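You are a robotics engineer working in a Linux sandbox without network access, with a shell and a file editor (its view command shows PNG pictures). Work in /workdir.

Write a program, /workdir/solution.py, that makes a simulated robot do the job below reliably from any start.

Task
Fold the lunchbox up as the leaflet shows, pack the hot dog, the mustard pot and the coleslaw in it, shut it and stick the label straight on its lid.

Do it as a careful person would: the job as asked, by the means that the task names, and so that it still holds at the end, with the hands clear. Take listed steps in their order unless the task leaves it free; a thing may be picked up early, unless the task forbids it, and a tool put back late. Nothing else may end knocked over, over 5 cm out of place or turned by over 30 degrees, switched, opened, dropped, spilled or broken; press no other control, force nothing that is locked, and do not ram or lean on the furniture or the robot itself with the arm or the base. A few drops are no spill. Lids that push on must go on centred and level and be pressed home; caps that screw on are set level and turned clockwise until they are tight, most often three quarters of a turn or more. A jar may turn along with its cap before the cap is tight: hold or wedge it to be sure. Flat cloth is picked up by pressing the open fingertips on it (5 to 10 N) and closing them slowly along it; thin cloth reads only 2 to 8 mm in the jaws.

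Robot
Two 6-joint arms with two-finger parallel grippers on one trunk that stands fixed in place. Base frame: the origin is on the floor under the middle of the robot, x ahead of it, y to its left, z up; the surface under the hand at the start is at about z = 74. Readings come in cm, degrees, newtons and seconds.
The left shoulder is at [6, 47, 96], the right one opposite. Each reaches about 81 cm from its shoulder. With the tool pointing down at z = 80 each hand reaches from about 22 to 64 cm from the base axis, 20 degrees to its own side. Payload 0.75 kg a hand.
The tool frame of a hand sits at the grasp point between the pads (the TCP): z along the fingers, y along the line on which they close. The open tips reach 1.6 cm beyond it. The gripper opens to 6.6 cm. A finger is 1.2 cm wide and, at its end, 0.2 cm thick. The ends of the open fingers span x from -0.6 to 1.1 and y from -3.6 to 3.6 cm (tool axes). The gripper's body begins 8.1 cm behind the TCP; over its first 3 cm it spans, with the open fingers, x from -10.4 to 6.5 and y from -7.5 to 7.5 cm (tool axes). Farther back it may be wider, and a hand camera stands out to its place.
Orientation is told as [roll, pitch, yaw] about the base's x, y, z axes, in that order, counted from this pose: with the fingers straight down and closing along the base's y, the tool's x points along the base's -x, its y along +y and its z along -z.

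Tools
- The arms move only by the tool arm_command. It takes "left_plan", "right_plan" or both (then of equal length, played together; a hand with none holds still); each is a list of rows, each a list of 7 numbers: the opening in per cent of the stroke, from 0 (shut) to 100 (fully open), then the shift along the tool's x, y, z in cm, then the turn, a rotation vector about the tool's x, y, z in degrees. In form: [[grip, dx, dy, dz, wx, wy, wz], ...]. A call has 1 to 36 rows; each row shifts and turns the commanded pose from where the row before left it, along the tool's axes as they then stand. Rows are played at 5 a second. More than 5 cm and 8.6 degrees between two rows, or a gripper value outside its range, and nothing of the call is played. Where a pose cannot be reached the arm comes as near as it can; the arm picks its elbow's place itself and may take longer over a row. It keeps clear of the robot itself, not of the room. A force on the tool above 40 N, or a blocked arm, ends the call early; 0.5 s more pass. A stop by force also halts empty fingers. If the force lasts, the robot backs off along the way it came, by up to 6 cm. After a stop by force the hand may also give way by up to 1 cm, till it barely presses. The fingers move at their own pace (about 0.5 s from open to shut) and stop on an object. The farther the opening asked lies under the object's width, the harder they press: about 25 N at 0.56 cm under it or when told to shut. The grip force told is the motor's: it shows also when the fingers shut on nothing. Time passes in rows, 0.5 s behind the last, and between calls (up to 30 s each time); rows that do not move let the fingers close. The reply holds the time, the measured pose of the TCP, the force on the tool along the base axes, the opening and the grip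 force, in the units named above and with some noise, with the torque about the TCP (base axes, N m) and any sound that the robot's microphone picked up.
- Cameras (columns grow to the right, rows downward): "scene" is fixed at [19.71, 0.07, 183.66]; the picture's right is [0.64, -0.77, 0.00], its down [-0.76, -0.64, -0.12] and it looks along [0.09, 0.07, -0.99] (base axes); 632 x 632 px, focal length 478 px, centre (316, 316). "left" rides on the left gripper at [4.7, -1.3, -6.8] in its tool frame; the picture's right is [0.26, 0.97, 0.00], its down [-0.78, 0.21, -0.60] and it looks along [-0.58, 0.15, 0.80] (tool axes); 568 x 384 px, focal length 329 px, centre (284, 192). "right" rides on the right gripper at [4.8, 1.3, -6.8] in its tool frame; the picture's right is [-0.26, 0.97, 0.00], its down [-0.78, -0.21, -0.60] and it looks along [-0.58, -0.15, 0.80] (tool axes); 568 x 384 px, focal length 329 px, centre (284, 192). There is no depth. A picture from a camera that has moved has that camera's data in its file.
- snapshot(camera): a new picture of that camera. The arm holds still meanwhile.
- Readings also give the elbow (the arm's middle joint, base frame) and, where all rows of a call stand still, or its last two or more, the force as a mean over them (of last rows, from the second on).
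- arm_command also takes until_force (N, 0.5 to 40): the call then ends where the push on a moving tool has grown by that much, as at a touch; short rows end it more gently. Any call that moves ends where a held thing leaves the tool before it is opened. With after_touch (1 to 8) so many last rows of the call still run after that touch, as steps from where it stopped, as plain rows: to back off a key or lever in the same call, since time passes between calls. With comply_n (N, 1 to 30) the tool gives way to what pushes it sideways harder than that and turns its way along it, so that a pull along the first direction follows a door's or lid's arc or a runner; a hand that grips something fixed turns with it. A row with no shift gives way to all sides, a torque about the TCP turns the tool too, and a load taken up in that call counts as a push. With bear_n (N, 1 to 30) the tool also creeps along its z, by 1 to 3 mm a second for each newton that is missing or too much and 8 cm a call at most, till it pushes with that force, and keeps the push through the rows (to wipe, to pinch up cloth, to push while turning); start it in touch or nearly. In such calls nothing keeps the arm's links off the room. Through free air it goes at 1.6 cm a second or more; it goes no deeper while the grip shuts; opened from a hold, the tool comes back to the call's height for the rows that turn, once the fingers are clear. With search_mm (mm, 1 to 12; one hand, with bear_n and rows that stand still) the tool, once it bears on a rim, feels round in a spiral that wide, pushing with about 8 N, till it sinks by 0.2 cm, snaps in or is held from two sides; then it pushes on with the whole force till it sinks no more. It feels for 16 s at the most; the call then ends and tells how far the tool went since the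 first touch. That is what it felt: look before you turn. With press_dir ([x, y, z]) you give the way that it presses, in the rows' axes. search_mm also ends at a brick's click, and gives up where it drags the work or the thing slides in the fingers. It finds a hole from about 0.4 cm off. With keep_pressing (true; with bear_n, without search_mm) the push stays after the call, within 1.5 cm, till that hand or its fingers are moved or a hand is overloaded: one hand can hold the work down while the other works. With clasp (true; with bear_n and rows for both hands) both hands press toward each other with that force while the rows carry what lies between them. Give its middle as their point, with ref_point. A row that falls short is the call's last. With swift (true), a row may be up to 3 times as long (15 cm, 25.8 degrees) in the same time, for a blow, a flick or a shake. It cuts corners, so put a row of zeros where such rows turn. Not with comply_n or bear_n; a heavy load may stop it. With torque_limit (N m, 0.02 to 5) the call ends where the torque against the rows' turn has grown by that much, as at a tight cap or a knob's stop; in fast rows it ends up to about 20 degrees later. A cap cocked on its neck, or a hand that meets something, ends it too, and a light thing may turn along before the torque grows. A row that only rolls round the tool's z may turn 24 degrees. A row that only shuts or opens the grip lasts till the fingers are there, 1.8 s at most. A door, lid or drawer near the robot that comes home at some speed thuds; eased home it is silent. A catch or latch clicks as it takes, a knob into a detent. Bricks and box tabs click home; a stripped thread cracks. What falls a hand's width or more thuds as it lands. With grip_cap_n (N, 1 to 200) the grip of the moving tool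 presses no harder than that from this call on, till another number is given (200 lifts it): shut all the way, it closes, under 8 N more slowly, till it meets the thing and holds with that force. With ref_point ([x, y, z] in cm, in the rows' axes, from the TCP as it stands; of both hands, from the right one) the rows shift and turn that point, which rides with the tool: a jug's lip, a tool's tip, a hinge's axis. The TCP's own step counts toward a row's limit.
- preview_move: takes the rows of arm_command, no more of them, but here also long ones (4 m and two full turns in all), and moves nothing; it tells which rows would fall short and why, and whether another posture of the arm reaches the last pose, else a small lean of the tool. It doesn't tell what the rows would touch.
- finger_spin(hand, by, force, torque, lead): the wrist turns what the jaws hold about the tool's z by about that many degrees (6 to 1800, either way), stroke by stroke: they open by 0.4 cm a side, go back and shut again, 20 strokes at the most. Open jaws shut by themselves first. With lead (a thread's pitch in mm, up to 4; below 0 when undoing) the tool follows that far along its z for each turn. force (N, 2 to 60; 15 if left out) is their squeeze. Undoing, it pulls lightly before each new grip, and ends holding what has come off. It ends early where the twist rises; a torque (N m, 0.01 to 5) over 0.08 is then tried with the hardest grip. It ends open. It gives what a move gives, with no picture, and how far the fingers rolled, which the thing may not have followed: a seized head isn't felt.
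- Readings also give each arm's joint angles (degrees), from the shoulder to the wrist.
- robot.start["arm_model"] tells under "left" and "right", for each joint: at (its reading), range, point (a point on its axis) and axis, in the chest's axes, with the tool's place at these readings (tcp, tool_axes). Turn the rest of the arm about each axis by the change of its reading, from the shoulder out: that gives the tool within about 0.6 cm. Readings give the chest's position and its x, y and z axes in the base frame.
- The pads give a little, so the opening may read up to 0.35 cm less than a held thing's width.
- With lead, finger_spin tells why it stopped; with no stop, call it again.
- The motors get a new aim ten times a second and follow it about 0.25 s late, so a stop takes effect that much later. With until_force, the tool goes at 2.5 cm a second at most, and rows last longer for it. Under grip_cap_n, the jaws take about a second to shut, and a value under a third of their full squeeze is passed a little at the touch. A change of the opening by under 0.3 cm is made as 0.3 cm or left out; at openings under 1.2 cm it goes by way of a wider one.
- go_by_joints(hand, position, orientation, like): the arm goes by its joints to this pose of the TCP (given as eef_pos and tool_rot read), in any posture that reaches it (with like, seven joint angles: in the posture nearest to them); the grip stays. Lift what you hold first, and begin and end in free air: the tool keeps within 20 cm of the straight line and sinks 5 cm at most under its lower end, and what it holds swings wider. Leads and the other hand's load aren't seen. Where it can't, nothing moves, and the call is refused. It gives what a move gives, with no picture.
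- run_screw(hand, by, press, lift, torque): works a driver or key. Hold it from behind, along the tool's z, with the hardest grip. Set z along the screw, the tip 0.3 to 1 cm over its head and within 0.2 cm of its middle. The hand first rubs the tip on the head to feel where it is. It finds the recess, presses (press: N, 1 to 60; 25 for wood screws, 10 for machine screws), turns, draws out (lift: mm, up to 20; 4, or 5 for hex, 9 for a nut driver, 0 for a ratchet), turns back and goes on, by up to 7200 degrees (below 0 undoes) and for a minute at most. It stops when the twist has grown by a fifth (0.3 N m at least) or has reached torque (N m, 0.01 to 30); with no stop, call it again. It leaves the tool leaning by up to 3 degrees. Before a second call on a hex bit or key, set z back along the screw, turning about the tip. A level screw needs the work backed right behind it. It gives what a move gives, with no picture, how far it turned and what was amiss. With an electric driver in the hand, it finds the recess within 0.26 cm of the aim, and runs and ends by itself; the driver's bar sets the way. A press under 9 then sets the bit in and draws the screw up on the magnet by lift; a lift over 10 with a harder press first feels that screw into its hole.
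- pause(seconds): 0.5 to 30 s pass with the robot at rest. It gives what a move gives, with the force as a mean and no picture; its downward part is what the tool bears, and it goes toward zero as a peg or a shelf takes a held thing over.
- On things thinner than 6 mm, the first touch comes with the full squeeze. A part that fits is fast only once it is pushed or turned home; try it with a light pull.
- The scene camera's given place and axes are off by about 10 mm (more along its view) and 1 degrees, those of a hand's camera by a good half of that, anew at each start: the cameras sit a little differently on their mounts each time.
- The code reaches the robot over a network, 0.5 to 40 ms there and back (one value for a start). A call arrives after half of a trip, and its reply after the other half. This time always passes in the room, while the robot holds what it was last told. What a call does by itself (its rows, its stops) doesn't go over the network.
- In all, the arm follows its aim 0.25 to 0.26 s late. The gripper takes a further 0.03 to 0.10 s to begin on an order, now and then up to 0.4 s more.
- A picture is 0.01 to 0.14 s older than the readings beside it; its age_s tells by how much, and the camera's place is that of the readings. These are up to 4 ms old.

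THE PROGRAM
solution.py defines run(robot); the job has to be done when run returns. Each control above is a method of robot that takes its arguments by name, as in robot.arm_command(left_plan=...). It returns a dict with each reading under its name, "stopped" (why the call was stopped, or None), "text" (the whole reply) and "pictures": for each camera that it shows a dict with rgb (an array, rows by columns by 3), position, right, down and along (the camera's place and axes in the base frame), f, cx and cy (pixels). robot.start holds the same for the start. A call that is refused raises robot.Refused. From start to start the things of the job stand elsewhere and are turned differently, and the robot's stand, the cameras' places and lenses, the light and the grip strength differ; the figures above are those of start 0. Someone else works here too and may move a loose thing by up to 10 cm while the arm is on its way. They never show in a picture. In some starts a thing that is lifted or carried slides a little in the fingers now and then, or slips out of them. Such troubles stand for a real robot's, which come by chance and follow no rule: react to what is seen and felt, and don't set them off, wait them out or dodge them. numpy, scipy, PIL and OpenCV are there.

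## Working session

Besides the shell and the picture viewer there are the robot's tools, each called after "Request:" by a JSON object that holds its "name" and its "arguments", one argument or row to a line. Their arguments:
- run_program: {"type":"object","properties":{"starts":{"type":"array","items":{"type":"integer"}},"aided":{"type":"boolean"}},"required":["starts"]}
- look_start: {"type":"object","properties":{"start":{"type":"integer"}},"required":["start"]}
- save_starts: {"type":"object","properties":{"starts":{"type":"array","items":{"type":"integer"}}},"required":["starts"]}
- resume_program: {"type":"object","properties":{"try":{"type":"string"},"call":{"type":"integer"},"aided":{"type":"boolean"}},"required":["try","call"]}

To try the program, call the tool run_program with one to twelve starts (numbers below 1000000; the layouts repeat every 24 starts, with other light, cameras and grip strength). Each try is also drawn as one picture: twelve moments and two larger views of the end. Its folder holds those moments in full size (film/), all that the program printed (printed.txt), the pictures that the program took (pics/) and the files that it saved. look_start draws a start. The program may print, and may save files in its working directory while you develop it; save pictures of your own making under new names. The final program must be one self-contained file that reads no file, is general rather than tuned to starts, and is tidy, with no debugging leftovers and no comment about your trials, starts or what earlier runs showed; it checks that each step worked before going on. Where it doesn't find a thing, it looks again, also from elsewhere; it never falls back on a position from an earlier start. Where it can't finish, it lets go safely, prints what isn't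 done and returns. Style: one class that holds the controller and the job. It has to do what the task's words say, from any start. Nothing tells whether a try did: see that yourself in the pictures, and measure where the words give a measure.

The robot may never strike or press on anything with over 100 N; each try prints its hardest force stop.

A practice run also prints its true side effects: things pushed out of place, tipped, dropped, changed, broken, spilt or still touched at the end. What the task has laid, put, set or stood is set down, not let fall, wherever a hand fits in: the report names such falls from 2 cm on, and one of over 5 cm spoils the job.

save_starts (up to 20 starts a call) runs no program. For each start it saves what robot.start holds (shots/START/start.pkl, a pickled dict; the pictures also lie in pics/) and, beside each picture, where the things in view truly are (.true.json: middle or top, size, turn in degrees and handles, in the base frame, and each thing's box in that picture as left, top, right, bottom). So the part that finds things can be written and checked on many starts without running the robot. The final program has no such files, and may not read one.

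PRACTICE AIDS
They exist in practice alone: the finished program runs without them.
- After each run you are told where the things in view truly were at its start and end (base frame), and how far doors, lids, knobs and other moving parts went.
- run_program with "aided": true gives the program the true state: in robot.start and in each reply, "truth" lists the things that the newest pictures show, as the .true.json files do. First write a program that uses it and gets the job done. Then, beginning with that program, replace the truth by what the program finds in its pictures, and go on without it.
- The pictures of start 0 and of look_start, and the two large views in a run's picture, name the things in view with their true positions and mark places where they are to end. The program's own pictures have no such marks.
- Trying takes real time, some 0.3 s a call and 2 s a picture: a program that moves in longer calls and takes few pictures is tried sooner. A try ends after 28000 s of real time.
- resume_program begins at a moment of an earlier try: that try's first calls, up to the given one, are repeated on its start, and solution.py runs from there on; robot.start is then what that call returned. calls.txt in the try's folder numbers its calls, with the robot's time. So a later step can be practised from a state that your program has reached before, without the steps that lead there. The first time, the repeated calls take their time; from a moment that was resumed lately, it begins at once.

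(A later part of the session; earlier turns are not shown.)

```bash
cd /workdir; cat src/p4.py
```

```text
    # ---- Poses at the box

    def spot(self, x, y, z=0.0):
        return to_world(self.box, [x, y, z])

    def toward(self, x, y, z=0.0):
        return rot_z(self.box[2]) @ [x, y, z]

    def facing(self, azimuth, tilt, roll=0):
        return aim(self.box[2] + azimuth, tilt, roll)

    def inward(self, hand, x, y, z, tilt=0, turn=0, roll=90, lean=0, gap=0.0, place=None):
        """A hand that points at the box from its own side; y counts outward to that side."""
        place, side = self.box if place is None else place, SIDE[hand]
        R = rot_z(place[2]) @ rot_y(lean) @ aim(-side * (90 + turn), tilt, -side * roll)
        return pose_at(to_world(place, [x, side * y, z]), R, gap)

    def pin(self, hand, pose, force):
        """Hold the card down with the shut fingertips."""
        self.travel({hand: raised(pose, 1.5)})
        self.go(hand, pose, pressed(pose, force))

    def pinch(self, hand, what):
        if not .1 < self.grip(hand, 0) < .7:
            raise RuntimeError(f'the fingers did not get hold of the {what}')

    def feeder_edge(self):
        """How far to the left the label's feeder reaches."""
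        return to_world(self.label, lattice((-3.3, 8.6), (6,), (0,)))[:, 1].max()

    # ---- Handling food

    def food_grips(self, name, tilts, leans=(0,)):
        """Open poses around a piece of food, each with its slant and its clearance."""
        others = self.surroundings(name, 'table')
        for yaw, tilt, lean in itertools.product(range(0, 360, 180 if name == 'hot dog' else 15), tilts, leans):
            R = aim(self.food[name][2] + yaw, tilt) @ rot_x(lean)
            pose = pose_at(to_world(self.food[name], (1 + .02 * abs(lean)) * UP) + R[:, 2] * [1, 1, 0], R, STROKE)
            room = min(self.room('left', raised(pose, z), others) for z in (0, 8))
            if room > .3:
                yield pose, abs(tilt) + 3 * abs(lean), min(room, 1.2 + .2 * room)

    def pick(self, name, plan):
        """Let `plan` choose the grip, come down watching the food, take it and lift it. Gives the grip."""
        def seen():
            return self.find_food([self.look('left')], name, self.food[name], 3, 18)

        def stays(height, along, across):
            self.go('left', raised(grip, height), speed=8, grip_cap_n=200)
            now, leeway = seen(), [along if name == 'hot dog' else across, across, 1]
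            return now is not None and norm(to_local(self.food[name], to_world(now, ZERO)) / leeway) < 1

        self.travel({'left': self.lookout('left', to_world(self.food[name], 3 * UP), -20, 8, 17)})
        for looks in (3, 3, 2, 1, 1):
            place = seen()
            if place is None:
                self.seek_food(*self.food)
            else:
                self.food[name] = place
            grip = plan()
            self.travel({'left': raised(grip, 7)})
            if all(itertools.starmap(stays, ((7, .9, .7), (3.4, 2, 1), (0, 4.5, 1.2))[:looks])):
                break
            self.go('left', raised(grip, 7))
        else:
            raise RuntimeError(f'the {name} does not stay in one place')
        self.go('left', shifted(grip, gap=0), dwell=6, grip_cap_n=5)
        self.carried = 'left', grip
        self.carry(name, raised(grip, 1.2))
        return grip

    def carry(self, name, *way, speed=9):
        self.go('left', *(shifted(pose, gap=0) for pose in way), speed=speed)
        if abs(self.measured('left').gap - FOOD[name][1] + .4) > 1:
            self.carried = None
            raise RuntimeError(f'the {name} is not in the fingers')

    def set_down(self, name, pose):
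        self.carry(name, raised(pose, 1), raised(pose, -.1), speed=6)
        self.go('left', pose, dwell=3)
        self.carried = None

    def transfer(self, name, place):
        """The best grip and release pose for putting food in another place, or None."""
        origin, others, options = self.food[name], self.surroundings(name, 'table'), []
        leans = (0, -10, 10, -20, 20) if name == 'hot dog' else (0,)
        for grip, slant, room in self.food_grips(name, (0, -14, 14, -26, 26), leans):
            release = pose_at(to_world(place, to_local(origin, grip.p)), rot_z(place[2] - origin[2]) @ grip.R, STROKE)
            room = min(room, *(self.room('left', raised(release, z), others) for z in (0, 8)))
            if room > .3:
                strain = max(self.strain('left', pose) for pose in (grip, release))
                options.append((room - .02 * slant - strain, grip, release))
        return max(options, key=lambda option: option[0])[1:] if options else None

    def next_transfer(self):
        """The first move toward the cheapest row of food beyond the working area, or None."""
        def apart(first, second):
            return not (first.moved or second.moved) or block_distance(first.block, block_rim(second.block)) > 2.8

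        def spots(name):
            origin = self.food[name]
            yaw = 180 * round(origin[2] / 180)
            for place in [origin, *lattice(np.arange(26, 59, 2), (46, 49), (yaw,))]:
                block, moved = food_block(name, place), place is not origin
                swept = self.clearance(block_rim(block) * [1, 1, 0] + TABLE * UP, path) < 1.5
                cost = 100 * swept + 30 * self.in_the_way(name, place) + moved * (5 + .1 * norm((place - origin)[:2]))
                if not moved or not swept and block_rim(block)[:, 0].min() > 21:
                    yield SimpleNamespace(name=name, place=place, block=block, moved=moved, cost=cost, possible=True)

        path = [block for place in np.linspace(self.box, BLANK_PLACE, 3) for block in self.card_blocks(place)]
        choices = [list(spots(name)) for name in self.food]
        for row in sorted(itertools.product(*choices), key=lambda row: sum(spot.cost for spot in row)):
            if not any(spot.moved for spot in row):
                break
            if all(spot.possible for spot in row) and all(itertools.starmap(apart, itertools.combinations(row, 2))):
                for spot in row:
                    if spot.moved and all(apart(spot, now) for now, *_ in choices if now.name != spot.name):
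                        spot.possible = self.transfer(spot.name, spot.place)
                        if spot.possible:
                            return spot.name, spot.place
        return None

    @staticmethod
    def in_the_way(name, place):
        return block_rim(food_block(name, place))[:, 1].min() < 40.5

    def put_aside(self, name, place):
        def plan():
            choice[:] = self.transfer(name, place) or ()
            if not choice:
                raise RuntimeError(f'there is no room to put the {name} aside')
            return choice[0]

        choice = []
        grip = self.pick(name, plan)
        self.carry(name, raised(grip, 4.4), raised(choice[1], 4.4))
        self.set_down(name, choice[1])
        self.food[name] = place
        self.go('left', raised(choice[1], 7), grip_cap_n=200)
        now = self.find_food([self.look('left')], name, place, 3, 18)
        if now is None or norm(now[:2] - place[:2]) > 1:
            self.seek_food(*FOOD)

    # ---- Making room

    def lay_out(self):
        """Put the food aside and slide the blank square in front of the robot."""
        if self.label is None:
            self.seek_label()
        for _ in range(4):
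            self.seek_food(*FOOD)
            for move in itertools.islice(iter(self.next_transfer, None), 4):
                self.put_aside(*move)
            self.survey(target=(8, 0, 0))
            if not (abs(self.box - BLANK_PLACE) < [.8, 1.2, 3]).all():
                self.slide_blank()
            elif not any(self.in_the_way(*food) for food in self.food.items()):
                return self.done.add('laid out')

    def slide_blank(self):
        """Draw the blank along under the fingertips, feeling for the table's height all the way."""
        def stroke(hand, x, y, tilt, roll):
            R = aim(-65 * SIDE[hand], tilt, -SIDE[hand] * roll)
            return [pose_at(to_world(place, [x, SIDE[hand] * y, .2]), R) for place in places]

        def merit(hand, option):
            room = min(self.room(hand, raised(pose, z), blocks) for pose in stroke(hand, *option)[::2] for z in (0, 4))
            return min(room, 2.5) - .03 * abs(option[1] - 13) - .02 * abs(option[0]) - .02 * option[2]

        def dragging(hand, pose):
            step = (pose.p - self.goal[hand].p) * [1, 1, 0]
            return shifted(pose, (self.measured(hand).p - pose.p) * UP, push=4 * step / (norm(step) + .05) - 9 * UP)

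        places, blocks = np.linspace(self.box, BLANK_PLACE, 7), self.surroundings('table')
        spots = (0, 12.5), (4, 12.5), (4, 15), (4, 20), (-3, 20), (4, 6), (10, 8), (16, 7)
        options = [(*spot, tilt, roll) for spot in spots for tilt in (10, 22, 34) for roll in (60, 110)]
        ways = {hand: stroke(hand, *max(options, key=partial(merit, hand))) for hand in HANDS}
        self.travel({hand: raised(way[0], 2) for hand, way in ways.items()})
        self.move({hand: way[:1] for hand, way in ways.items()}, speed=5)
        for leg in range(len(places)):
            self.move({hand: [dragging(hand, way[leg])] for hand, way in ways.items()}, speed=5)
        self.box = BLANK_PLACE
        self.move({hand: [raised(way[-1], 4)] for hand, way in ways.items()})

    # ---- Front and back walls

    def pry(self, hand, hinge, azimuth, length, R, start, end, force):
        """Catch a panel's free edge with one fingertip and lift it about its hinge."""
        def at(radius, z, gap=3.8, push=0.0):
            return pose_at(self.spot(*hinge, z) - radius * inward, R, gap, finger, push * inward)

        inward = self.toward(cos(azimuth), sin(azimuth))
        finger = -np.sign(R[:, 1] @ inward)
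        radius, z = length * cos(start) + .8, max(-.2, length * sin(start) - 1.5)
        self.travel({hand: at(radius, z + 3.5, STROKE)})
        self.go(hand, at(radius, z + 1, STROKE), at(radius, z, STROKE), speed=8)
        z = max(z, z + self.measured(hand).p[2] - self.goal[hand].p[2] + .15)
        arc = [at(length * cos(angle) - .2, z + length * (sin(angle) - sin(start)),
                  push=force * np.interp(angle, [20, 60], [1, .2])) for angle in np.linspace(start, end, 6)]
        self.go(hand, *[shifted(self.goal[hand], gap=3.8)] * 3, *arc, speed=5)

    def at_wing(self, back, wing=0.0, depth=1.3, gap=0.0, floor=0.0, place=None):
        """The left hand on the left wing, which serves as a handle for the lid and the back wall."""
        place = self.box if place is None else place
        R, shift = panel_frames({'floor': floor, 'back': back, 'left wing': wing})['left wing']
        point = R @ [20 + .21 * depth, 9.2 + depth, -.25 * (gap > 0)] + shift
        return pose_at(to_world(place, point), rot_z(place[2]) @ R @ aim(-102, 90, 90), gap, -1 * (gap > 0))

    def on_side(self, place=None):
        """The right hand on the flat right side, clear of the lid's swing and of the feeder."""
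        place = self.box if place is None else place
        tilt = np.interp(place[1] - self.feeder_edge(), [24, 28], [32, 45])
        return self.inward('right', -3, 12, .35, tilt, -10, 68, place=place)

    def lift_wing(self):
        """Pry the left wing off the table, far enough for a finger to get under it."""
        self.pin('right', self.inward('right', 20, 5, .3, 28, -15, 72), 20)
        for _ in range(5):
            angle = max(self.angles['left wing'], 0)
            self.pry('left', (20, 9.2), -90, 5.35, self.facing(-90, 7, -90), angle, 45 + .8 * angle, 7)
            self.go('left', shifted(self.goal['left'], self.toward(0, 2.2, .5), STROKE), speed=8)
            self.go('left', shifted(self.goal['left'], self.toward(-7, 0, 1)), dwell=1)
            self.glance('left', {'left wing': (-1, 60)})
            if self.angles['left wing'] > 15:
                return self.go('right', raised(self.goal['right'], 0), pressed(self.goal['right'], 12))
        raise RuntimeError('the wing does not come off the table')

    def take_wing(self):
        def under(y, z):
            return pose_at(to_world(self.box, R @ [21, y, z] + shift), self.at_wing(back, bend).R, 4, -1)

        back = max(0, self.angles['back'])
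        if back < 8 and self.angles['left wing'] < 15:
            self.lift_wing()
        else:
            self.pin('right', self.on_side(), 15)
        bend, low = max(self.angles['left wing'], np.interp(back, [0, 50, 90], [40, 15, 0])), -ramp(back, 2, 10)
        R, shift = panel_frames({'back': back})['lid']
        self.travel({'left': under(16.5, 4 + 5 * low)})
        self.go('left', under(15.5, low), under(13.2, low), self.at_wing(back, bend, 3.8, 4),
                self.at_wing(back, bend, gap=3), self.at_wing(back, bend, gap=1.3), self.at_wing(back, bend), speed=5)
        self.pinch('left', 'wing')
        return back

    def fold_back(self):
        """Stand the back wall up and set its crease, and break the front wall's crease."""
        needs_setting, needs_breaking = self.angles['back'] < 68, self.angles['front'] < 12
        back = self.take_wing()
        self.unsure.update({'back': (-1, 120), 'left wing': (-30, 60), 'right wing': (-45, 30)})
        pin, place = self.on_side(), np.array([41, max(7, self.feeder_edge() + 28), -3])
        self.go('right', raised(self.goal['right'], 0), raised(self.goal['right'], 1.5), raised(pin, 1.5), pin,
                pressed(pin, 15))
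        self.go('left', *(self.at_wing(angle, np.interp(angle, [0, 50, 90], [40, 15, 0]))
                          for angle in np.linspace(back, 90, 10)[1:]), *map(self.at_wing, (75, 60, 50)))
        way = np.linspace(self.box, place, 6)
        self.move({'left': [self.at_wing(50, place=step) for step in way],
                   'right': [pressed(self.on_side(step), 10) for step in way]}, speed=6)
        self.box = place
        self.angles.update({'back': 50, 'left wing': 3})
        self.glance('right')
        if needs_setting:
            self.set_back_crease()
        else:
            self.go('left', *(self.at_wing(angle, -3) for angle in (60, 70, 80, 90)))
            self.go('right', *(raised(self.goal['right'], z) for z in (0, 7)), self.inward('right', -3, 19, 12, 45, -10))
        self.angles.update({'back': 88, 'left wing': 0})
        self.grip('right', STROKE)
        self.glance('right')
        if needs_breaking:
            self.break_front_crease(place)
        self.go('left', shifted(self.at_wing(90), gap=5), shifted(self.at_wing(90, depth=9), gap=5), speed=8)
        for hand in HANDS:
            self.expect(f'{hand} back ear', -20, -60, 20)
        self.survey()

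    def set_back_crease(self):
        """Card keeps about six tenths of a fold, so lay the wall far over and hold it there."""
        def behind(angle, y, off):
            return self.inward('right', 6.4 + 5 * cos(angle) + off * sin(angle), y,
                               .15 + 5 * sin(angle) - off * cos(angle), 45, 25, 110)

        pin = self.goal['right']
        self.move({'left': [self.at_wing(angle) for angle in range(60, 111, 10)], 'right': [pressed(pin, 16)]})
        self.go('right', raised(pin, 0), raised(pin, 7))
        self.move({'left': [self.at_wing(angle, -3) for angle in (125, 140)],
                   'right': [self.inward('right', -3, 18.5, 9, 40, -10), behind(140, 18, 6), behind(140, 6, 3),
                             behind(140, 6, .4)]})
        self.move({'left': [self.at_wing(154, -6)], 'right': [pressed(behind(152, 6, .4), 15)]}, speed=3)
        self.call('pause', seconds=20)
        self.go('right', behind(149, 6, 3), behind(140, 18, 7), self.inward('right', -3, 19, 12, 45, -10))
        self.go('left', *(self.at_wing(angle, -3) for angle in range(140, 89, -10)))

    def break_front_crease(self, place):
        """Hold the front wall flat on the table and tip the rest of the blank up over it."""
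        pin = self.inward('right', -8.5, 0, .25, 16, -45, 110)
        self.pin('right', pin, 18)
        self.expect('front', 22, -1, 60)
        self.go('left', *(self.at_wing(92 - angle / 4, -3, floor=angle) for angle in (10, 20, 30, 40, 52)), speed=8, dwell=5)
        self.go('left', self.at_wing(86, -3, floor=28))
        self.go('right', pin, shifted(pin, [0, -3, 5]))
        self.box = place
        self.go('left', self.at_wing(90, 3, floor=14), self.at_wing(90, 3), speed=8)

    def fold_front(self):
        """Lift the front wall with a fingertip, lay it far over and hold it there."""
        def arc(angle, force=0):
            point = self.spot(-6.4 - 5 * cos(angle) - .2 * sin(angle), -5, .15 + 5 * sin(angle) - .2 * cos(angle))
            R = self.facing(0, np.interp(angle, [75, 140], [10, 25]), -90)
            return pose_at(point, R, 3.8, -np.sign(R[:, 1] @ self.toward(1, 0)),
                           force * self.toward(sin(angle), 0, cos(angle)))

        self.pin('right', self.inward('right', 2, 11.3, .35, 42, -10, 70), 24)
        start = self.angles['front']
        if start < 50:
            self.pry('left', (-6.4, -5), 0, 6.3, self.facing(0, 10, -90), start, 60, 6)
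        else:
            self.travel({'left': raised(arc(start - 20), 4)})
            self.go('left', arc(start - 20))
        self.expect('front', 88, 10, 130)
        for hand in HANDS:
            self.expect(f'{hand} front ear', -15, -50, 20)
        self.go('left', *(arc(angle, 4) for angle in range(75, 136, 15)), arc(149, 9), speed=5)
        self.call('pause', seconds=9)
        self.go('left', *map(arc, (130, 110, 95, 75)), raised(arc(75), 4), speed=6)
        self.go('right', raised(self.goal['right'], 0), raised(self.goal['right'], 1.5))
        self.survey()

    # ---- Holding the box by its front wall

    def holds(self, hand):
        return self.hold is not None and self.hold.hand == hand

    def handle(self, lift=0.0, gap=0.0):
        hand, place = self.hold.hand, self.hold.place
        if 'right side' in self.done:
            return self.inward(hand, -6.4, 5.3, 5.1 + lift, 44, roll=0, gap=gap, place=place)
        return self.inward(hand, -6.4, 4, 4 + lift, 25, roll=0, gap=gap, place=place)

    def hold_box(self, hand, place):
        """Take the box by its front wall, put it in place, and let the other hand see where it stands."""
        if not self.holds(hand):
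            if self.hold:
                self.shift_box(np.minimum(place, [np.inf, 12, np.inf]))
                self.release_box()
                self.survey()
            lean = 5 * cos(self.angles['front'])
            self.hold = SimpleNamespace(hand=hand, place=self.box)
            self.travel({hand: shifted(self.handle(5, 5), self.toward(-lean, 0))})
            self.go(hand, shifted(self.handle(1, 5), self.toward(-lean, 0)), self.handle(0, 5), speed=8)
            self.pinch(hand, 'front wall')
            self.angles['front'] = 90
        self.shift_box(place)
        self.survey()
        if (abs(self.box - place) > [1, 1, 3]).any():
            self.shift_box(place)
            self.survey()

    def shift_box(self, place):
        hand, lifted = self.hold.hand, self.handle(1.5)
        if (abs(self.box - place) > [.5, .5, 1.5]).any():
            self.hold.place, self.box = self.hold.place + place - self.box, np.array(place, float)
            self.go(hand, lifted, self.handle(1.5), self.handle(), speed=6)

    def release_box(self):
        if self.hold:
            hand, way = self.hold.hand, [self.handle(), *[self.handle(0, 4)] * 3, self.handle(6, 4)]
            self.hold = None
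            self.go(hand, *way)

    # ---- Ears and side walls

    def side_place(self, hand, elbow_room):
        """Where the box has to stand for a hand to work low at its side."""
        if hand == 'left':
            return np.array([39, max(4, self.feeder_edge() + 25.5), 0])
        return np.array([38, np.clip(self.feeder_edge() + elbow_room, 10, 21), 0])

    def fold_ears(self, hand):
        def at(wall, angle, force=0):
            lean = 90 if wall == 'front' else np.interp(angle, [30, 140], [90, 86])
            lean = self.angles[wall] - 4 if angle < -30 else lean
            R, shift = panel_frames({wall: lean, f'left {wall} ear': angle})[f'left {wall} ear']
            x, tilt, turn = (8.7, 55, np.interp(angle, [-50, 40], [0, -20])) if wall == 'back' else (-9.6, 52, -10)
            pose = self.inward(hand, *(R @ [x, 14.4, -.5] + shift), tilt, turn)
            return shifted(pose, push=force * self.toward(*(R[:, 2] * [1, SIDE[hand], 0])))

        self.doubt(f'{hand} front ear', f'{hand} back ear')
        self.hold_box(OTHER[hand], self.side_place(hand, 35))
        self.go(OTHER[hand], pressed(self.handle(), 15))
        for wall, force in (('back', 7.5), ('front', 5)):
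            ear = f'{hand} {wall} ear'
            if self.angles[ear] < 70:
                first = self.angles[ear] - 25
                self.travel({hand: shifted(at(wall, first), self.toward(0, 4 * SIDE[hand]))})
                self.expect(ear, 84, -30, 130)
                self.go(hand, at(wall, first))
                self.go(hand, *(at(wall, angle, np.interp(angle, [0, 30, 80, 150], [5, force, force, 0]))
                                for angle in np.linspace(first, 150, 13)[1:]), speed=5, dwell=12)
                self.go(hand, *(at(wall, angle) for angle in (120, 90, 60)), self.inward(hand, 0, 18.5, 4, 52, -10),
                        speed=10)
        self.doubt('back', f'{hand} wing')
        self.survey()

    def at_side(self, hand, y, z, tilt, gap, finger):
        """The outer (1) or the inner (-1) fingertip at a point across the side wall."""
        pose = self.inward(hand, -1, y, z, tilt, lean=np.interp(tilt, [25, 50], [-18, 0]))
        return pose_at(pose.p, pose.R, gap, SIDE[hand] * finger)

    def raise_side(self, hand):
        """Lift the box, lower its side onto a finger, and turn the side up with that finger."""
        def arc(angle, radius=10.6):
            return self.at_side(hand, 10.32 + radius * cos(angle) + .2 * sin(angle),
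                                .15 + radius * sin(angle) - .2 * cos(angle), 50, STROKE, 1)

        self.go(OTHER[hand], self.handle(3.8), speed=6)
        self.travel({hand: self.at_side(hand, 26, 7, 45, STROKE, 1)})
        self.go(hand, self.at_side(hand, 26, 1, 45, STROKE, 1), self.at_side(hand, 21, 1, 48, STROKE, 1), speed=8)
        self.expect(f'{hand} outer', 43, -1, 90)
        self.move({OTHER[hand]: [self.handle(), pressed(self.handle(), 20)], hand: [arc(10)]}, speed=4)
        self.go(hand, *map(arc, range(20, 91, 10)), speed=8, dwell=8)
        self.go(hand, arc(70, 11), arc(45, 12), arc(40, 15.5))
        self.survey()
        if self.angles[f'{hand} outer'] < 25:
            raise RuntimeError('the side did not come up')

    def square_lid(self, hand):
        """Stand the lid up by its wing: the back ear has to lie low, and the wing out of the side's way."""
        def at(back, wing, depth=1.3, gap=0.0):
            R, shift = panel_frames({'back': back, 'left wing': wing})['left wing']
            return self.inward(hand, *(R @ [19.5, 9.2 + depth, 0] + shift), 62, -min(wing, 10), 0, gap=gap)

        back, wing = self.angles['back'], self.angles[f'{hand} wing']
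        outward = self.toward(0, 7 * SIDE[hand], 2)
        self.travel({hand: shifted(at(back, wing, 2.5, STROKE), outward)})
        self.go(hand, at(back, wing, 2.5, STROKE), at(back, min(wing, 10), gap=4), at(85, 0), speed=6)
        self.pinch(hand, 'wing')
        self.angles.update({'back': 87, f'{hand} wing': -5})
        self.doubt('back', f'{hand} wing')
        bends = [at(87, angle) for angle in np.linspace(-8, -8 - min(20, 1.5 * max(wing + 3, 0)), 4)]
        self.go(hand, *(pose for pose in bends if self.room(hand, pose, []) > 0), dwell=5)
        self.go(hand, at(87, -8), *[at(87, -8, gap=5)] * 3, shifted(at(87, -8, gap=5), outward), speed=8)

    def roll_side(self, hand):
        """Fold the side over the ears, setting the upper crease by itself, until the fingers are astride it."""
        def rising(angle):
            radius, gap, finger = (4.3, STROKE, 1) if curled else (10, 4.6, -1)
            return self.at_side(hand, 10.32 + radius * cos(angle) + .2 * sin(angle),
                                .15 + radius * sin(angle) - .2 * cos(angle), 58, gap, finger)

        def over(angle):
            radius, gap = np.interp(angle, [15, 75], [3.7, 1.7]), np.interp(angle, [15, 75], [4.6, 3.5])
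            return self.at_side(hand, 10.32 - radius * sin(angle) + .2 * cos(angle),
                                WALL + radius * cos(angle) + .2 * sin(angle), 58, gap, -1)

        def down(angle):
            radius, tilt = np.interp(angle, [30, 90], [3, 4.2]), np.interp(angle, [0, 30, 60], [35, 28, 10])
            y = 9.62 - radius * cos(angle) - .2 * sin(angle)
            return self.at_side(hand, y, WALL - radius * sin(angle) + .2 * cos(angle), tilt,
                                (10.55 - y) / cos(tilt) - .2, -1)

        curled = self.angles[f'{hand} top'] > 20
        first = 30 if curled else min(35, self.angles[f'{hand} outer'] - 8)
        self.travel({hand: shifted(rising(first), self.toward(0, 4.5 * SIDE[hand], 0 if curled else 2))})
        self.go(hand, rising(first))
        self.go(hand, *map(rising, np.linspace(first, 90, 6)[1:]), speed=8)
        if hand == 'right':
            shift = np.array([0, 8 - self.box[1], 0])
            self.box, self.hold.place = self.box + shift, self.hold.place + shift
            self.go(OTHER[hand], raised(self.goal[OTHER[hand]], .3))
            self.move({hand: [rising(90)], OTHER[hand]: [self.handle(.3), pressed(self.handle(), 20)]}, speed=5)
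        for part, angle in (('outer', 52), ('top', 45), ('inner', 60)):
            self.expect(f'{hand} {part}', angle, -1, 100)
        self.go(hand, *map(over, range(75 if curled else 15, 91, 15)), pressed(over(105), 8), speed=5, dwell=8)
        self.go(hand, *map(down, (15, 30, 45)), self.at_side(hand, 10.55, 2.4, 3, 3.3, 1), speed=4)

    def press_tabs(self, hand):
        """Squeeze the rolled side low down and draw its tabs into their slots."""
        def astride(z, gap=0.0, tilt=0):
            return shifted(self.at_side(hand, 10.55, z, tilt, max(gap, .9), 1), gap=gap)

        self.go(hand, astride(1.2, 3.3), speed=4)
        self.trim(hand)
        self.go(hand, astride(.9, 3.3), speed=4)
        self.go(hand, astride(1.1, tilt=5), speed=2, dwell=3)
        self.bias[hand] = np.zeros(6)
        for squeeze, push in ((8, 18), (14, 22), (5, 18), (20, 24)):
            self.go(hand, pressed(astride(.5), push), dwell=3, grip_cap_n=squeeze)
            self.go(hand, *[astride(.9)] * 3, astride(1.1, 1.6), astride(1.3, 2.6), dwell=1, grip_cap_n=200)
            if self.clicks >= 2:
                break
            self.go(hand, astride(1.3), dwell=4)
        self.go(hand, raised(astride(.9), 8, 3), speed=8)

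    def note_locked(self, hand):
        for part, angle in (('outer', 90), ('top', 82), ('inner', 97), ('front ear', 90), ('back ear', 90)):
            self.expect(f'{hand} {part}', angle, angle, angle)
        self.angles.update(front=90, back=89)

    def fold_side(self, hand):
        """Only a side whose tabs hold stays upright by itself."""
        outer = f'{hand} outer'
        self.doubt(f'{hand} wing', outer, by=50)
        self.hold_box(OTHER[hand], self.side_place(hand, 41))
        if self.angles[outer] < 75:
            if self.angles[outer] < 25:
                self.raise_side(hand)
            self.go(OTHER[hand], pressed(self.handle(), 20))
            self.square_lid(hand)
            self.clicks = 0
            try:
                self.roll_side(hand)
                self.press_tabs(hand)
            finally:
                if self.clicks:
                    self.note_locked(hand)
                    self.unsure[outer] = (40, 90)
            self.survey()
        if self.angles[outer] > 70:
            self.note_locked(hand)
            self.done.add(f'{hand} side')
```

```bash
cd /workdir; cat runs/148_start117/out.txt | cut -c1-260 | head -60; cat dev/sweep.py; cat dev/L.sh
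```

```text
## [0] 0s find the blank
  [4] 6.7 calibrate:814>travel:601 R(-4.3 -9.5 24.0) e(2 2 0) F(-6 -8 -4) g6.60
  [6] 10.4 calibrate:814>travel:601 R(2.0 -18.7 17.1) e(-1 1 1) F(8 6 -1) g6.60
  [8] 12.1 calibrate:814>travel:601 R(8.7 -14.6 12.9) e(2 -0 -1) F(-10 -6 -0) g6.60
  [10] 15.6 calibrate:814>travel:601 R(4.2 -3.9 12.9) e(-0 -0 -1) F(-9 -13 -1) g6.60
  [12] 18.6 calibrate:814>travel:601 R(-0.9 -7.8 17.1) e(-0 0 1) F(8 8 -2) g6.60
  [14] 20.6 calibrate:814>travel:601 R(-4.3 3.5 22.1) e(-1 -1 1) F(-4 -10 -3) g6.60
  [16] 25.1 calibrate:819>travel:601 R(-13.9 -36.9 24.0) e(-0 2 0) F(8 2 2) g6.60
  [17] 28.2 calibrate:814>travel:601 L(3.9 17.1 24.1) e(1 -0 1) F(-6 10 -4) g6.60
  [19] 31.8 calibrate:814>travel:601 L(14.4 19.1 17.1) e(-1 -3 1) F(8 -8 -1) g6.60
  [21] 33.5 calibrate:814>travel:601 L(16.3 11.9 13.2) e(-1 -0 2) F(-10 8 -1) g6.60
  [23] 36.9 calibrate:814>travel:601 L(6.1 6.8 13.1) e(1 -1 1) F(-10 17 -1) g6.60
  [25] 40.0 calibrate:814>travel:601 L(4.8 13.2 17.0) e(-0 0 0) F(8 -9 -1) g6.60
  [27] 42.0 calibrate:814>travel:601 L(-3.2 6.1 22.1) e(-0 -0 1) F(-3 12 -4) g6.60
  [29] 46.7 calibrate:819>travel:601 L(16.3 45.4 24.1) e(-1 -1 1) F(9 -2 2) g6.60
* calibrated 29.2 -4.0 23.2 err 0.13 0.03 0.09 scene True
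## [30] 47s make room
  [31] 49.5 lay_out:1204>seek_label:1049>travel:601 R(-11.8 -26.5 29.1) e(-1 -1 1) F(-7 -4 -4) g6.60
* label[32] (35.5 -34.8 16.0) err(0.3 0.2 0.0)
  [33] 52.4 lay_out:1206>seek_food:1017>travel:601 L(19.7 43.5 27.0) e(-0 1 0) F(-8 -3 -5) g6.60
* hot dog[34] (31.0 34.6 74.8) err(-0.2 0.5 0.8)
* coleslaw[34] None true(49.6 30.4 0.0)
* mustard pot[34] (49.9 39.8 0.0) 
  [35] 54.4 lay_out:1206>seek_food:1017>travel:601 L(12.9 43.3 27.0) e(1 2 -0) F(8 2 3) g6.60
* coleslaw[36] (48.2 31.7 0.0) err(-1.4 1.3 0.0)
  [37] 56.2 lay_out:1208>put_aside:1190>pick:1108>travel:601 L(15.5 36.7 17.0) e(-0 4 0) F(2 0 5) g6.60
* hot dog[38] (31.1 34.1 73.9) err(-0.1 0.0 -0.1)
  [39] 59.2 lay_out:1208>put_aside:1190>pick:1116>travel:601 L(16.8 34.5 7.9) e(1 2 -1) F(2 0 6) g6.60
  [40] 60.0 lay_out:1208>put_aside:1190>pick:1117>stays:1104 L(16.8 34.5 7.8) e(0 2 -2) F(0 1 3) g6.60
* hot dog[41] None true(23.7 29.1 74.0)
  [42] 60.8 lay_out:1208>put_aside:1190>pick:1119 L(16.8 34.5 7.8) e(-0 2 -2) F(0 0 4) g6.60
* hot dog[43] None true(23.7 29.1 74.0)
  [44] 63.7 lay_out:1208>put_aside:1190>pick:1112>seek_food:1017>travel:601 L(19.4 43.3 27.0) e(-1 0 -0) F(8 0 2) g6.60
* hot dog[45] (23.3 29.2 73.8) err(-0.4 0.1 -0.2)
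* mustard pot[45] (49.9 39.9 0.0) 
* coleslaw[45] (47.9 31.7 0.0) 
  [46] 67.4 lay_out:1208>put_aside:1190>pick:1116>travel:601 L(7.4 32.6 8.4) e(3 -2 0) F(-7 4 3) g6.60
  [47] 68.2 lay_out:1208>put_aside:1190>pick:1117>stays:1104 L(7.4 32.5 8.4) e(3 -2 -0) F(-8 4 3) g6.60
* hot dog[48] (23.6 29.3 73.3) err(-0.1 0.1 -0.7)
  [49] 69.4 lay_out:1208>put_aside:1190>pick:1117>stays:1104 L(7.2 32.7 4.8) e(0 -0 -0) F(4 -1 5) g6.60
* hot dog[50] (23.6 29.3 72.8) err(-0.1 0.1 -1.2)
  [51] 70.7 lay_out:1208>put_aside:1190>pick:1117>stays:1104 L(7.2 32.7 1.4) e(0 0 -0) F(-6 4 5) g6.60
* hot dog[52] (24.4 32.5 73.3) err(1.0 3.3 0.3)
  [53] 73.7 lay_out:1208>put_aside:1190>pick:1122 L(7.3 32.6 1.3) e(2 -1 -1) F(-4 4 5) g5.21
  [54] 75.7 lay_out:1208>put_aside:1190>pick:1124>carry:1128 L(7.1 32.7 2.9) e(-0 -0 3) F(-2 0 5) g3.43
   !! stopped in row 1 (left hand): the held thing left the tool; the commanded pose is now the measured one
  [57] 78.5 lay_out:1208>put_aside:1190>pick:1124>carry:1128 L(7.1 32.6 3.0) e(-0 -1 4) F(6 -2 3) g3.14
While trying to make room: the hot dog is not in the fingers
## [57] 78s take stock
  [58] 83.1 <genexpr>:1915>take_stock:1898>let_go:1894>travel:601 L(19.8 43.8 24.2) e(2 1 2) F(-0 -1 -7) g6.57
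  [60] 85.2 <genexpr>:1915>take_stock:1898>let_go:1894>travel:601 R(-15.3 -37.2 24.1) e(-3 -0 1) F(7 1 3) g6.60
  [62] 89.8 <genexpr>:1915>take_stock:1901>survey:961>travel:598 L(-1.1 11.0 26.1) e(0 4 1) F(-4 11 -4) g6.57 R(-5.4 -12.7 26.1) e(2 -0 1) F(-7 -5 -3) g6.60
* fit[65] q0.39 true(29.2 -4.0 23.2) err(0.1 0.0 0.0) 
## [65] 90s make room
  [66] 94.1 lay_out:1206>seek_food:1017>travel:601 L(19.6 43.4 27.1) e(-1 1 1) F(10 -3 2) g6.57
* hot dog[67] (22.5 30.1 72.4) err(0.0 0.4 1.4)
* coleslaw[67] (49.3 30.7 0.0) err(-0.3 0.3 0.0)
* mustard pot[67] (50.0 39.8 0.0) err(-0.4 0.3 0.0)
  [68] 96.8 lay_out:1208>put_aside:1190>pick:1108>travel:601 L(9.1 34.0 17.1) e(1 -2 1) F(3 -0 4) g6.57
* hot dog[69] (22.3 29.6 71.5) err(-0.1 -0.1 0.5)
import sys; sys.path.insert(0,'/workdir/dev')
from h import *
class X(Dev):
    use=()
    def until(s,what): return s.tries[what]>=2+3*(what=='take stock')
def run(robot): lab(X,robot)
L () 
{ 
    awk -v a=$2 -v b=$3 '{if(match($0,/\[[0-9]+\]/)){n=substr($0,RSTART+1,RLENGTH-2)+0} if(n>=a&&n<=b)print}' $1/out.txt | sed -E 's/ [a-z_]+:[0-9]+>/ /; s/>travel:[0-9]+/>tr/; s/^ +//' | cut -c1-170;
    echo
}
```

```bash
cd /workdir; cat src/p3.py; sed -n 60,100p runs/148_start117/out.txt | cut -c1-200; ls runs/148_start117/pics | head -60; cat dev/pv.py
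```

```text
    def expect(self, name, angle, low, high):
        """Note where a hinge should come to rest, and in what range the next survey is to seek it."""
        self.angles[name], self.unsure[name] = angle, (low, high)

    def doubt(self, *names, by=25):
        for name in names:
            self.unsure.setdefault(name, (self.angles[name] - by, self.angles[name] + by))

    def loose_hinges(self):
        """The hinges that can have been moved unawares, each with its whole range."""
        if 'laid out' not in self.done or 'shut' in self.done:
            return {}
        hinges = {} if 'left side' in self.done else {'front': (-1, 120), 'back': (-1, 120)}
        hinges.update(lid=(-45, 95), flap=(-45, 120))
        for hand in HANDS:
            hinges[f'{hand} wing'] = (-45, 120)
            if self.angles[f'{hand} outer'] < 75:
                hinges.update({f'{hand} {wall} ear': (-60, 120) for wall in ('front', 'back')})
                hinges.update({f'{hand} {part}': (-1, 100) for part in ('outer', 'top', 'inner')})
        return hinges

    def recognise(self, views, hinges, reach, least=.25):
        """Take over the place and the angles that fit the views best, if they fit well enough."""
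        before = self.box, self.angles
        if self.fit_box(views, hinges, reach, max(16, 4 * reach)) > least:
            return True
        self.box, self.angles = before
        return False

    def glance(self, hand, hinges=None):
        """Update the box's place from where the hand happens to be."""
        if not self.recognise([self.look(hand), self.look('scene')], hinges or {}, 3, .08):
            raise RuntimeError('the box is not where it should be')

    def survey(self, *hands, target=(3, 0, 5)):
        """Look at the box with these hands, or all that are free, and update its place and angles."""
        hands, views = hands or [hand for hand in HANDS if not self.holds(hand)], []
        if self.angles['back'] > 30 and 'left side' not in self.done:
            self.doubt('back')
        for azimuth, tilt, height, reach in ((55, 36, 26, 5), (80, 25, 29, 14)):
            self.travel({hand: self.lookout(hand, self.spot(*target), self.box[2] - azimuth * SIDE[hand], tilt, height)
                         for hand in hands})
            views += [self.look(name) for name in (*hands, 'scene')]
            if self.recognise(views[-1 - len(hands):], self.unsure, reach):
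                break
        else:
            if not self.recognise(views, {**self.unsure, **self.loose_hinges()}, 5, .2):
                raise RuntimeError('the box does not look as it should')
        self.unsure = {}
        return views

    # ---- Seeing the food and the label

    @staticmethod
    def tint(view, name, shade=0.0):
        """From 0 to 1, how much each pixel has the colour that marks a thing."""
        red, green, blue = np.moveaxis(view.colours, 2, 0) / (3 * view.light)
        sausage = ramp(red - np.maximum(green, blue), .16, .25) * ramp(view.light, .15, .25)
        if name == 'coleslaw':
            return ramp(np.minimum(red, blue) - green, .01, .04) * ramp(view.light, .15, .25)
        if name == 'mustard pot':
            yellow = green - blue + .034 * shade
            return ramp(yellow + green - red, .025, .055) * ramp(yellow, .08, .11) * ramp(view.light, .4, .55)
        return sausage if name == 'hot dog' else ramp(view.light, .55, .75) * ramp(view.warm, .1, .06)

    def food_clue(self, view, name, near, width):
        """The sausage, with its streak of mustard filled in, or a pot's top against its surroundings."""
        length, _, height = FOOD[name]
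        scale = self.scale(view, near)
        found = self.tint(view, name, shade=ramp(scale, 15, 27))
        if name == 'hot dog':
            found, doubt = -grow(-grow(found, .45 * scale), .45 * scale), .9
            points = lattice(np.arange(-9, 9.1, .25), np.arange(-1.6, 1.7, .4), (height - .7,))
            beyond = np.hypot(np.maximum(abs(points[:, 0]) - 7.25, 0), points[:, 1]) - .6
        else:
            found, doubt = found * (1 - grow(ramp(blur(self.tint(view, 'hot dog'), .3 * scale), .2, .4), scale)), .2
            points = lattice(*[np.arange(-3.6, 3.7, .4)] * 2, (height - .3,))
            beyond = norm(points[:, :2]) - (length / 2 - .4)
        points, inside = points[beyond < 1.1] + (near[2] - TABLE) * UP, beyond[beyond < 1.1] < 0
        layers = np.array([blur(layer * view.open, width * scale) for layer in (found, found - doubt * (1 - found))])
        return view, layers, (points, 1 * inside, contrast(inside, ~inside))

    def find_food(self, views, name, guess, reach, turn=90, foot=0.0):
        """The place of a piece of food near the guess, or None."""
        turn, near = turn * (name == 'hot dog'), to_world(guess, foot * UP)
        place, _ = self.best_place([self.food_clue(view, name, near, .5) for view in views], guess, reach, 1, turn, 9)
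        clues = [self.food_clue(view, name, near, .12) for view in views]
        for step in (.3, .08):
            place, _ = self.best_place(clues, place, 4 * step, step, min(turn, 25 * step), 6 * step)
        return place if max(self.rate(*clue, place[None])[0] for clue in clues) > .25 else None

    def seek_food(self, *names):
        """Find food anywhere on the table, looking from more places until all of it is seen."""
        for target in ((37, 41), (26, 38), (52, 36), (32, 16), (50, 14), (38, -6)):
            if target[1] < 30 and not self.holds('right'):
                self.travel({'right': self.parked('right')})
            self.travel({'left': self.lookout('left', np.array([*target, TABLE]), -20, 15, 27)})
            views = [self.look('left')]
            found = {name: self.find_food(views, name, np.array([*target, 0.0]), 24) for name in names}
            self.food.update({name: place for name, place in found.items() if place is not None})
            names = [name for name, place in found.items() if place is None]
            if not names:
                return
        raise RuntimeError(f'the {names[0]} is not to be seen')

    def label_clue(self, view, height, droop, width):
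        """The label's red head and white body against what it lies on."""
        spacing = max(.38, 1.5 * width)
        points = lattice(*(spacing * (np.arange(-size // spacing, size // spacing + 1) + .5) for size in (6.6, 4.8)),
                         (height,))
        points[:, 2] -= droop * points[:, 0]
        inside = (abs(points[:, :2]) < [5.7, 3.8]).all(1)
        head, around = inside & (points[:, 0] > 3.45), ~inside & (points[:, 0] > -2)
        scale = self.scale(view, self.spot(0, -20, height))
        layers = np.array([blur((self.tint(view, name) - .5) * view.open, width * scale) for name in ('hot dog', 'paper')])
        weights = np.r_[contrast(head, ~head & (points[:, 0] > 2)), contrast(inside & ~head, around)]
        return view, layers, (np.r_[points, points], np.repeat([0, 1], len(points)), weights)

    def find_label(self, views, guess, reach, turn, height=LABEL_HEIGHT, droop=0.0, least=.9):
        """The place of the label near the guess, with its yaw toward the red head, or None."""
        rough, clues = ([self.label_clue(view, height, droop, width) for view in views] for width in (.7, .15))
        place, _ = self.best_place(rough, guess, reach, 1, turn, 8)
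        for step in (.3, .08):
            place, _ = self.best_place(clues, place, 4 * step, step, 20 * step, 5 * step)
        return place if max(self.rate(*clue, place[None])[0] for clue in clues) > least else None

    def seek_label(self):
        for target in ((36, -30), (30, -20), (48, -30), (36, -44)):
            self.travel({'right': self.lookout('right', np.array([*target, TABLE]), 20, 15, 29)})
            place = self.find_label([self.look('right')], np.array([*target, 0.0]), 22, 72)
            if place is not None:
                self.label = place
                return
        raise RuntimeError('the label is not to be seen')

* hot dog[69] (22.3 29.6 71.5) err(-0.1 -0.1 0.5)
  [70] 100.7 lay_out:1208>put_aside:1190>pick:1116>travel:601 L(6.3 33.6 8.4) e(0 1 -0) F(3 -3 4) g6.57
  [71] 101.4 lay_out:1208>put_aside:1190>pick:1117>stays:1104 L(6.4 33.6 8.3) e(1 1 -1) F(3 -2 5) g6.57
* hot dog[72] (22.4 29.7 70.7) err(-0.0 0.0 -0.3)
  [73] 102.6 lay_out:1208>put_aside:1190>pick:1117>stays:1104 L(6.4 33.6 4.8) e(1 1 -0) F(3 -2 5) g6.57
* hot dog[74] (22.4 29.8 70.7) err(-0.0 0.1 -0.3)
  [75] 103.9 lay_out:1208>put_aside:1190>pick:1117>stays:1104 L(6.5 33.5 1.3) e(2 -0 -1) F(-6 4 4) g6.57
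* hot dog[76] (22.7 30.7 71.0) err(0.4 1.0 1.0)
  [77] 106.7 lay_out:1208>put_aside:1190>pick:1122 L(6.6 33.3 1.2) e(3 -2 -2) F(-5 3 4) g5.21
  [78] 107.5 lay_out:1208>put_aside:1190>pick:1124>carry:1128 L(6.5 33.3 2.5) e(2 -2 -1) F(8 -4 -9) g5.21
  [79] 109.6 lay_out:1208>put_aside:1191>carry:1128 L(9.0 35.9 5.8) e(-112 -103 -0) F(-4 2 0) g3.43
   !! stopped in row 5 (left hand): the held thing left the tool; the commanded pose is now the measured one
  [82] 114.2 lay_out:1208>put_aside:1191>carry:1128 L(20.1 46.0 5.9) e(-0 -1 1) F(8 -4 -5) g0.00
While trying to make room: the hot dog is not in the fingers
## [82] 114s take stock
  [83] 116.6 <genexpr>:1915>take_stock:1898>let_go:1894>travel:601 L(19.6 43.7 24.0) e(0 -1 0) F(10 -2 2) g6.60
  [85] 119.7 <genexpr>:1915>take_stock:1898>let_go:1894>travel:601 R(-15.0 -37.0 24.0) e(1 1 0) F(7 1 3) g6.60
  [87] 124.3 <genexpr>:1915>take_stock:1901>survey:961>travel:598 L(-0.9 10.6 25.9) e(3 -0 -1) F(-4 12 -4) g6.60 R(-5.5 -12.9 26.2) e(1 -2 2) F(-7 -5 -3) g6.60
* fit[90] q0.39 true(29.2 -4.0 23.2) err(0.1 0.0 0.0) 
## [90] 124s make room
## end [90] 124s real 154s
000_left.json
000_left.png
000_right.json
000_right.png
000_scene.json
000_scene.png
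003_scene.json
003_scene.png
005_right.json
005_right.png
008_right.json
008_right.png
010_right.json
010_right.png
013_right.json
013_right.png
015_right.json
015_right.png
018_right.json
018_right.png
022_left.json
022_left.png
024_left.json
024_left.png
027_left.json
027_left.png
029_left.json
029_left.png
032_left.json
032_left.png
034_left.json
034_left.png
037_scene.json
037_scene.png
039_right.json
039_right.png
042_left.json
042_left.png
044_left.json
044_left.png
046_left.json
046_left.png
050_left.json
050_left.png
052_left.json
052_left.png
054_left.json
054_left.png
058_left.json
058_left.png
060_left.json
060_left.png
062_left.json
062_left.png
076_left.json
076_left.png
077_right.json
077_right.png
078_scene.json
078_scene.png
import sys
from util import *
import numpy as np,cv2
r=sys.argv[1];ims=[]
for n in sys.argv[2:]:
    f=glob.glob(f'/workdir/runs/{r}/pics/{int(n):03d}_*.png')[0];im=np.array(Image.open(f).convert('RGB'))
    im=np.ascontiguousarray(cv2.resize(im[120:408,100:526],(568,384)) if 'scene' in f else im[::-1,::-1]);cv2.putText(im,n,(4,24),0,.9,(0,200,0),2);ims.append(im)
M=grid(ims,int(np.ceil(len(ims)**.5)));k=min(1,(.8e6/M.shape[0]/M.shape[1])**.5);save('a',cv2.resize(M,None,fx=k,fy=k,interpolation=cv2.INTER_AREA))
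```

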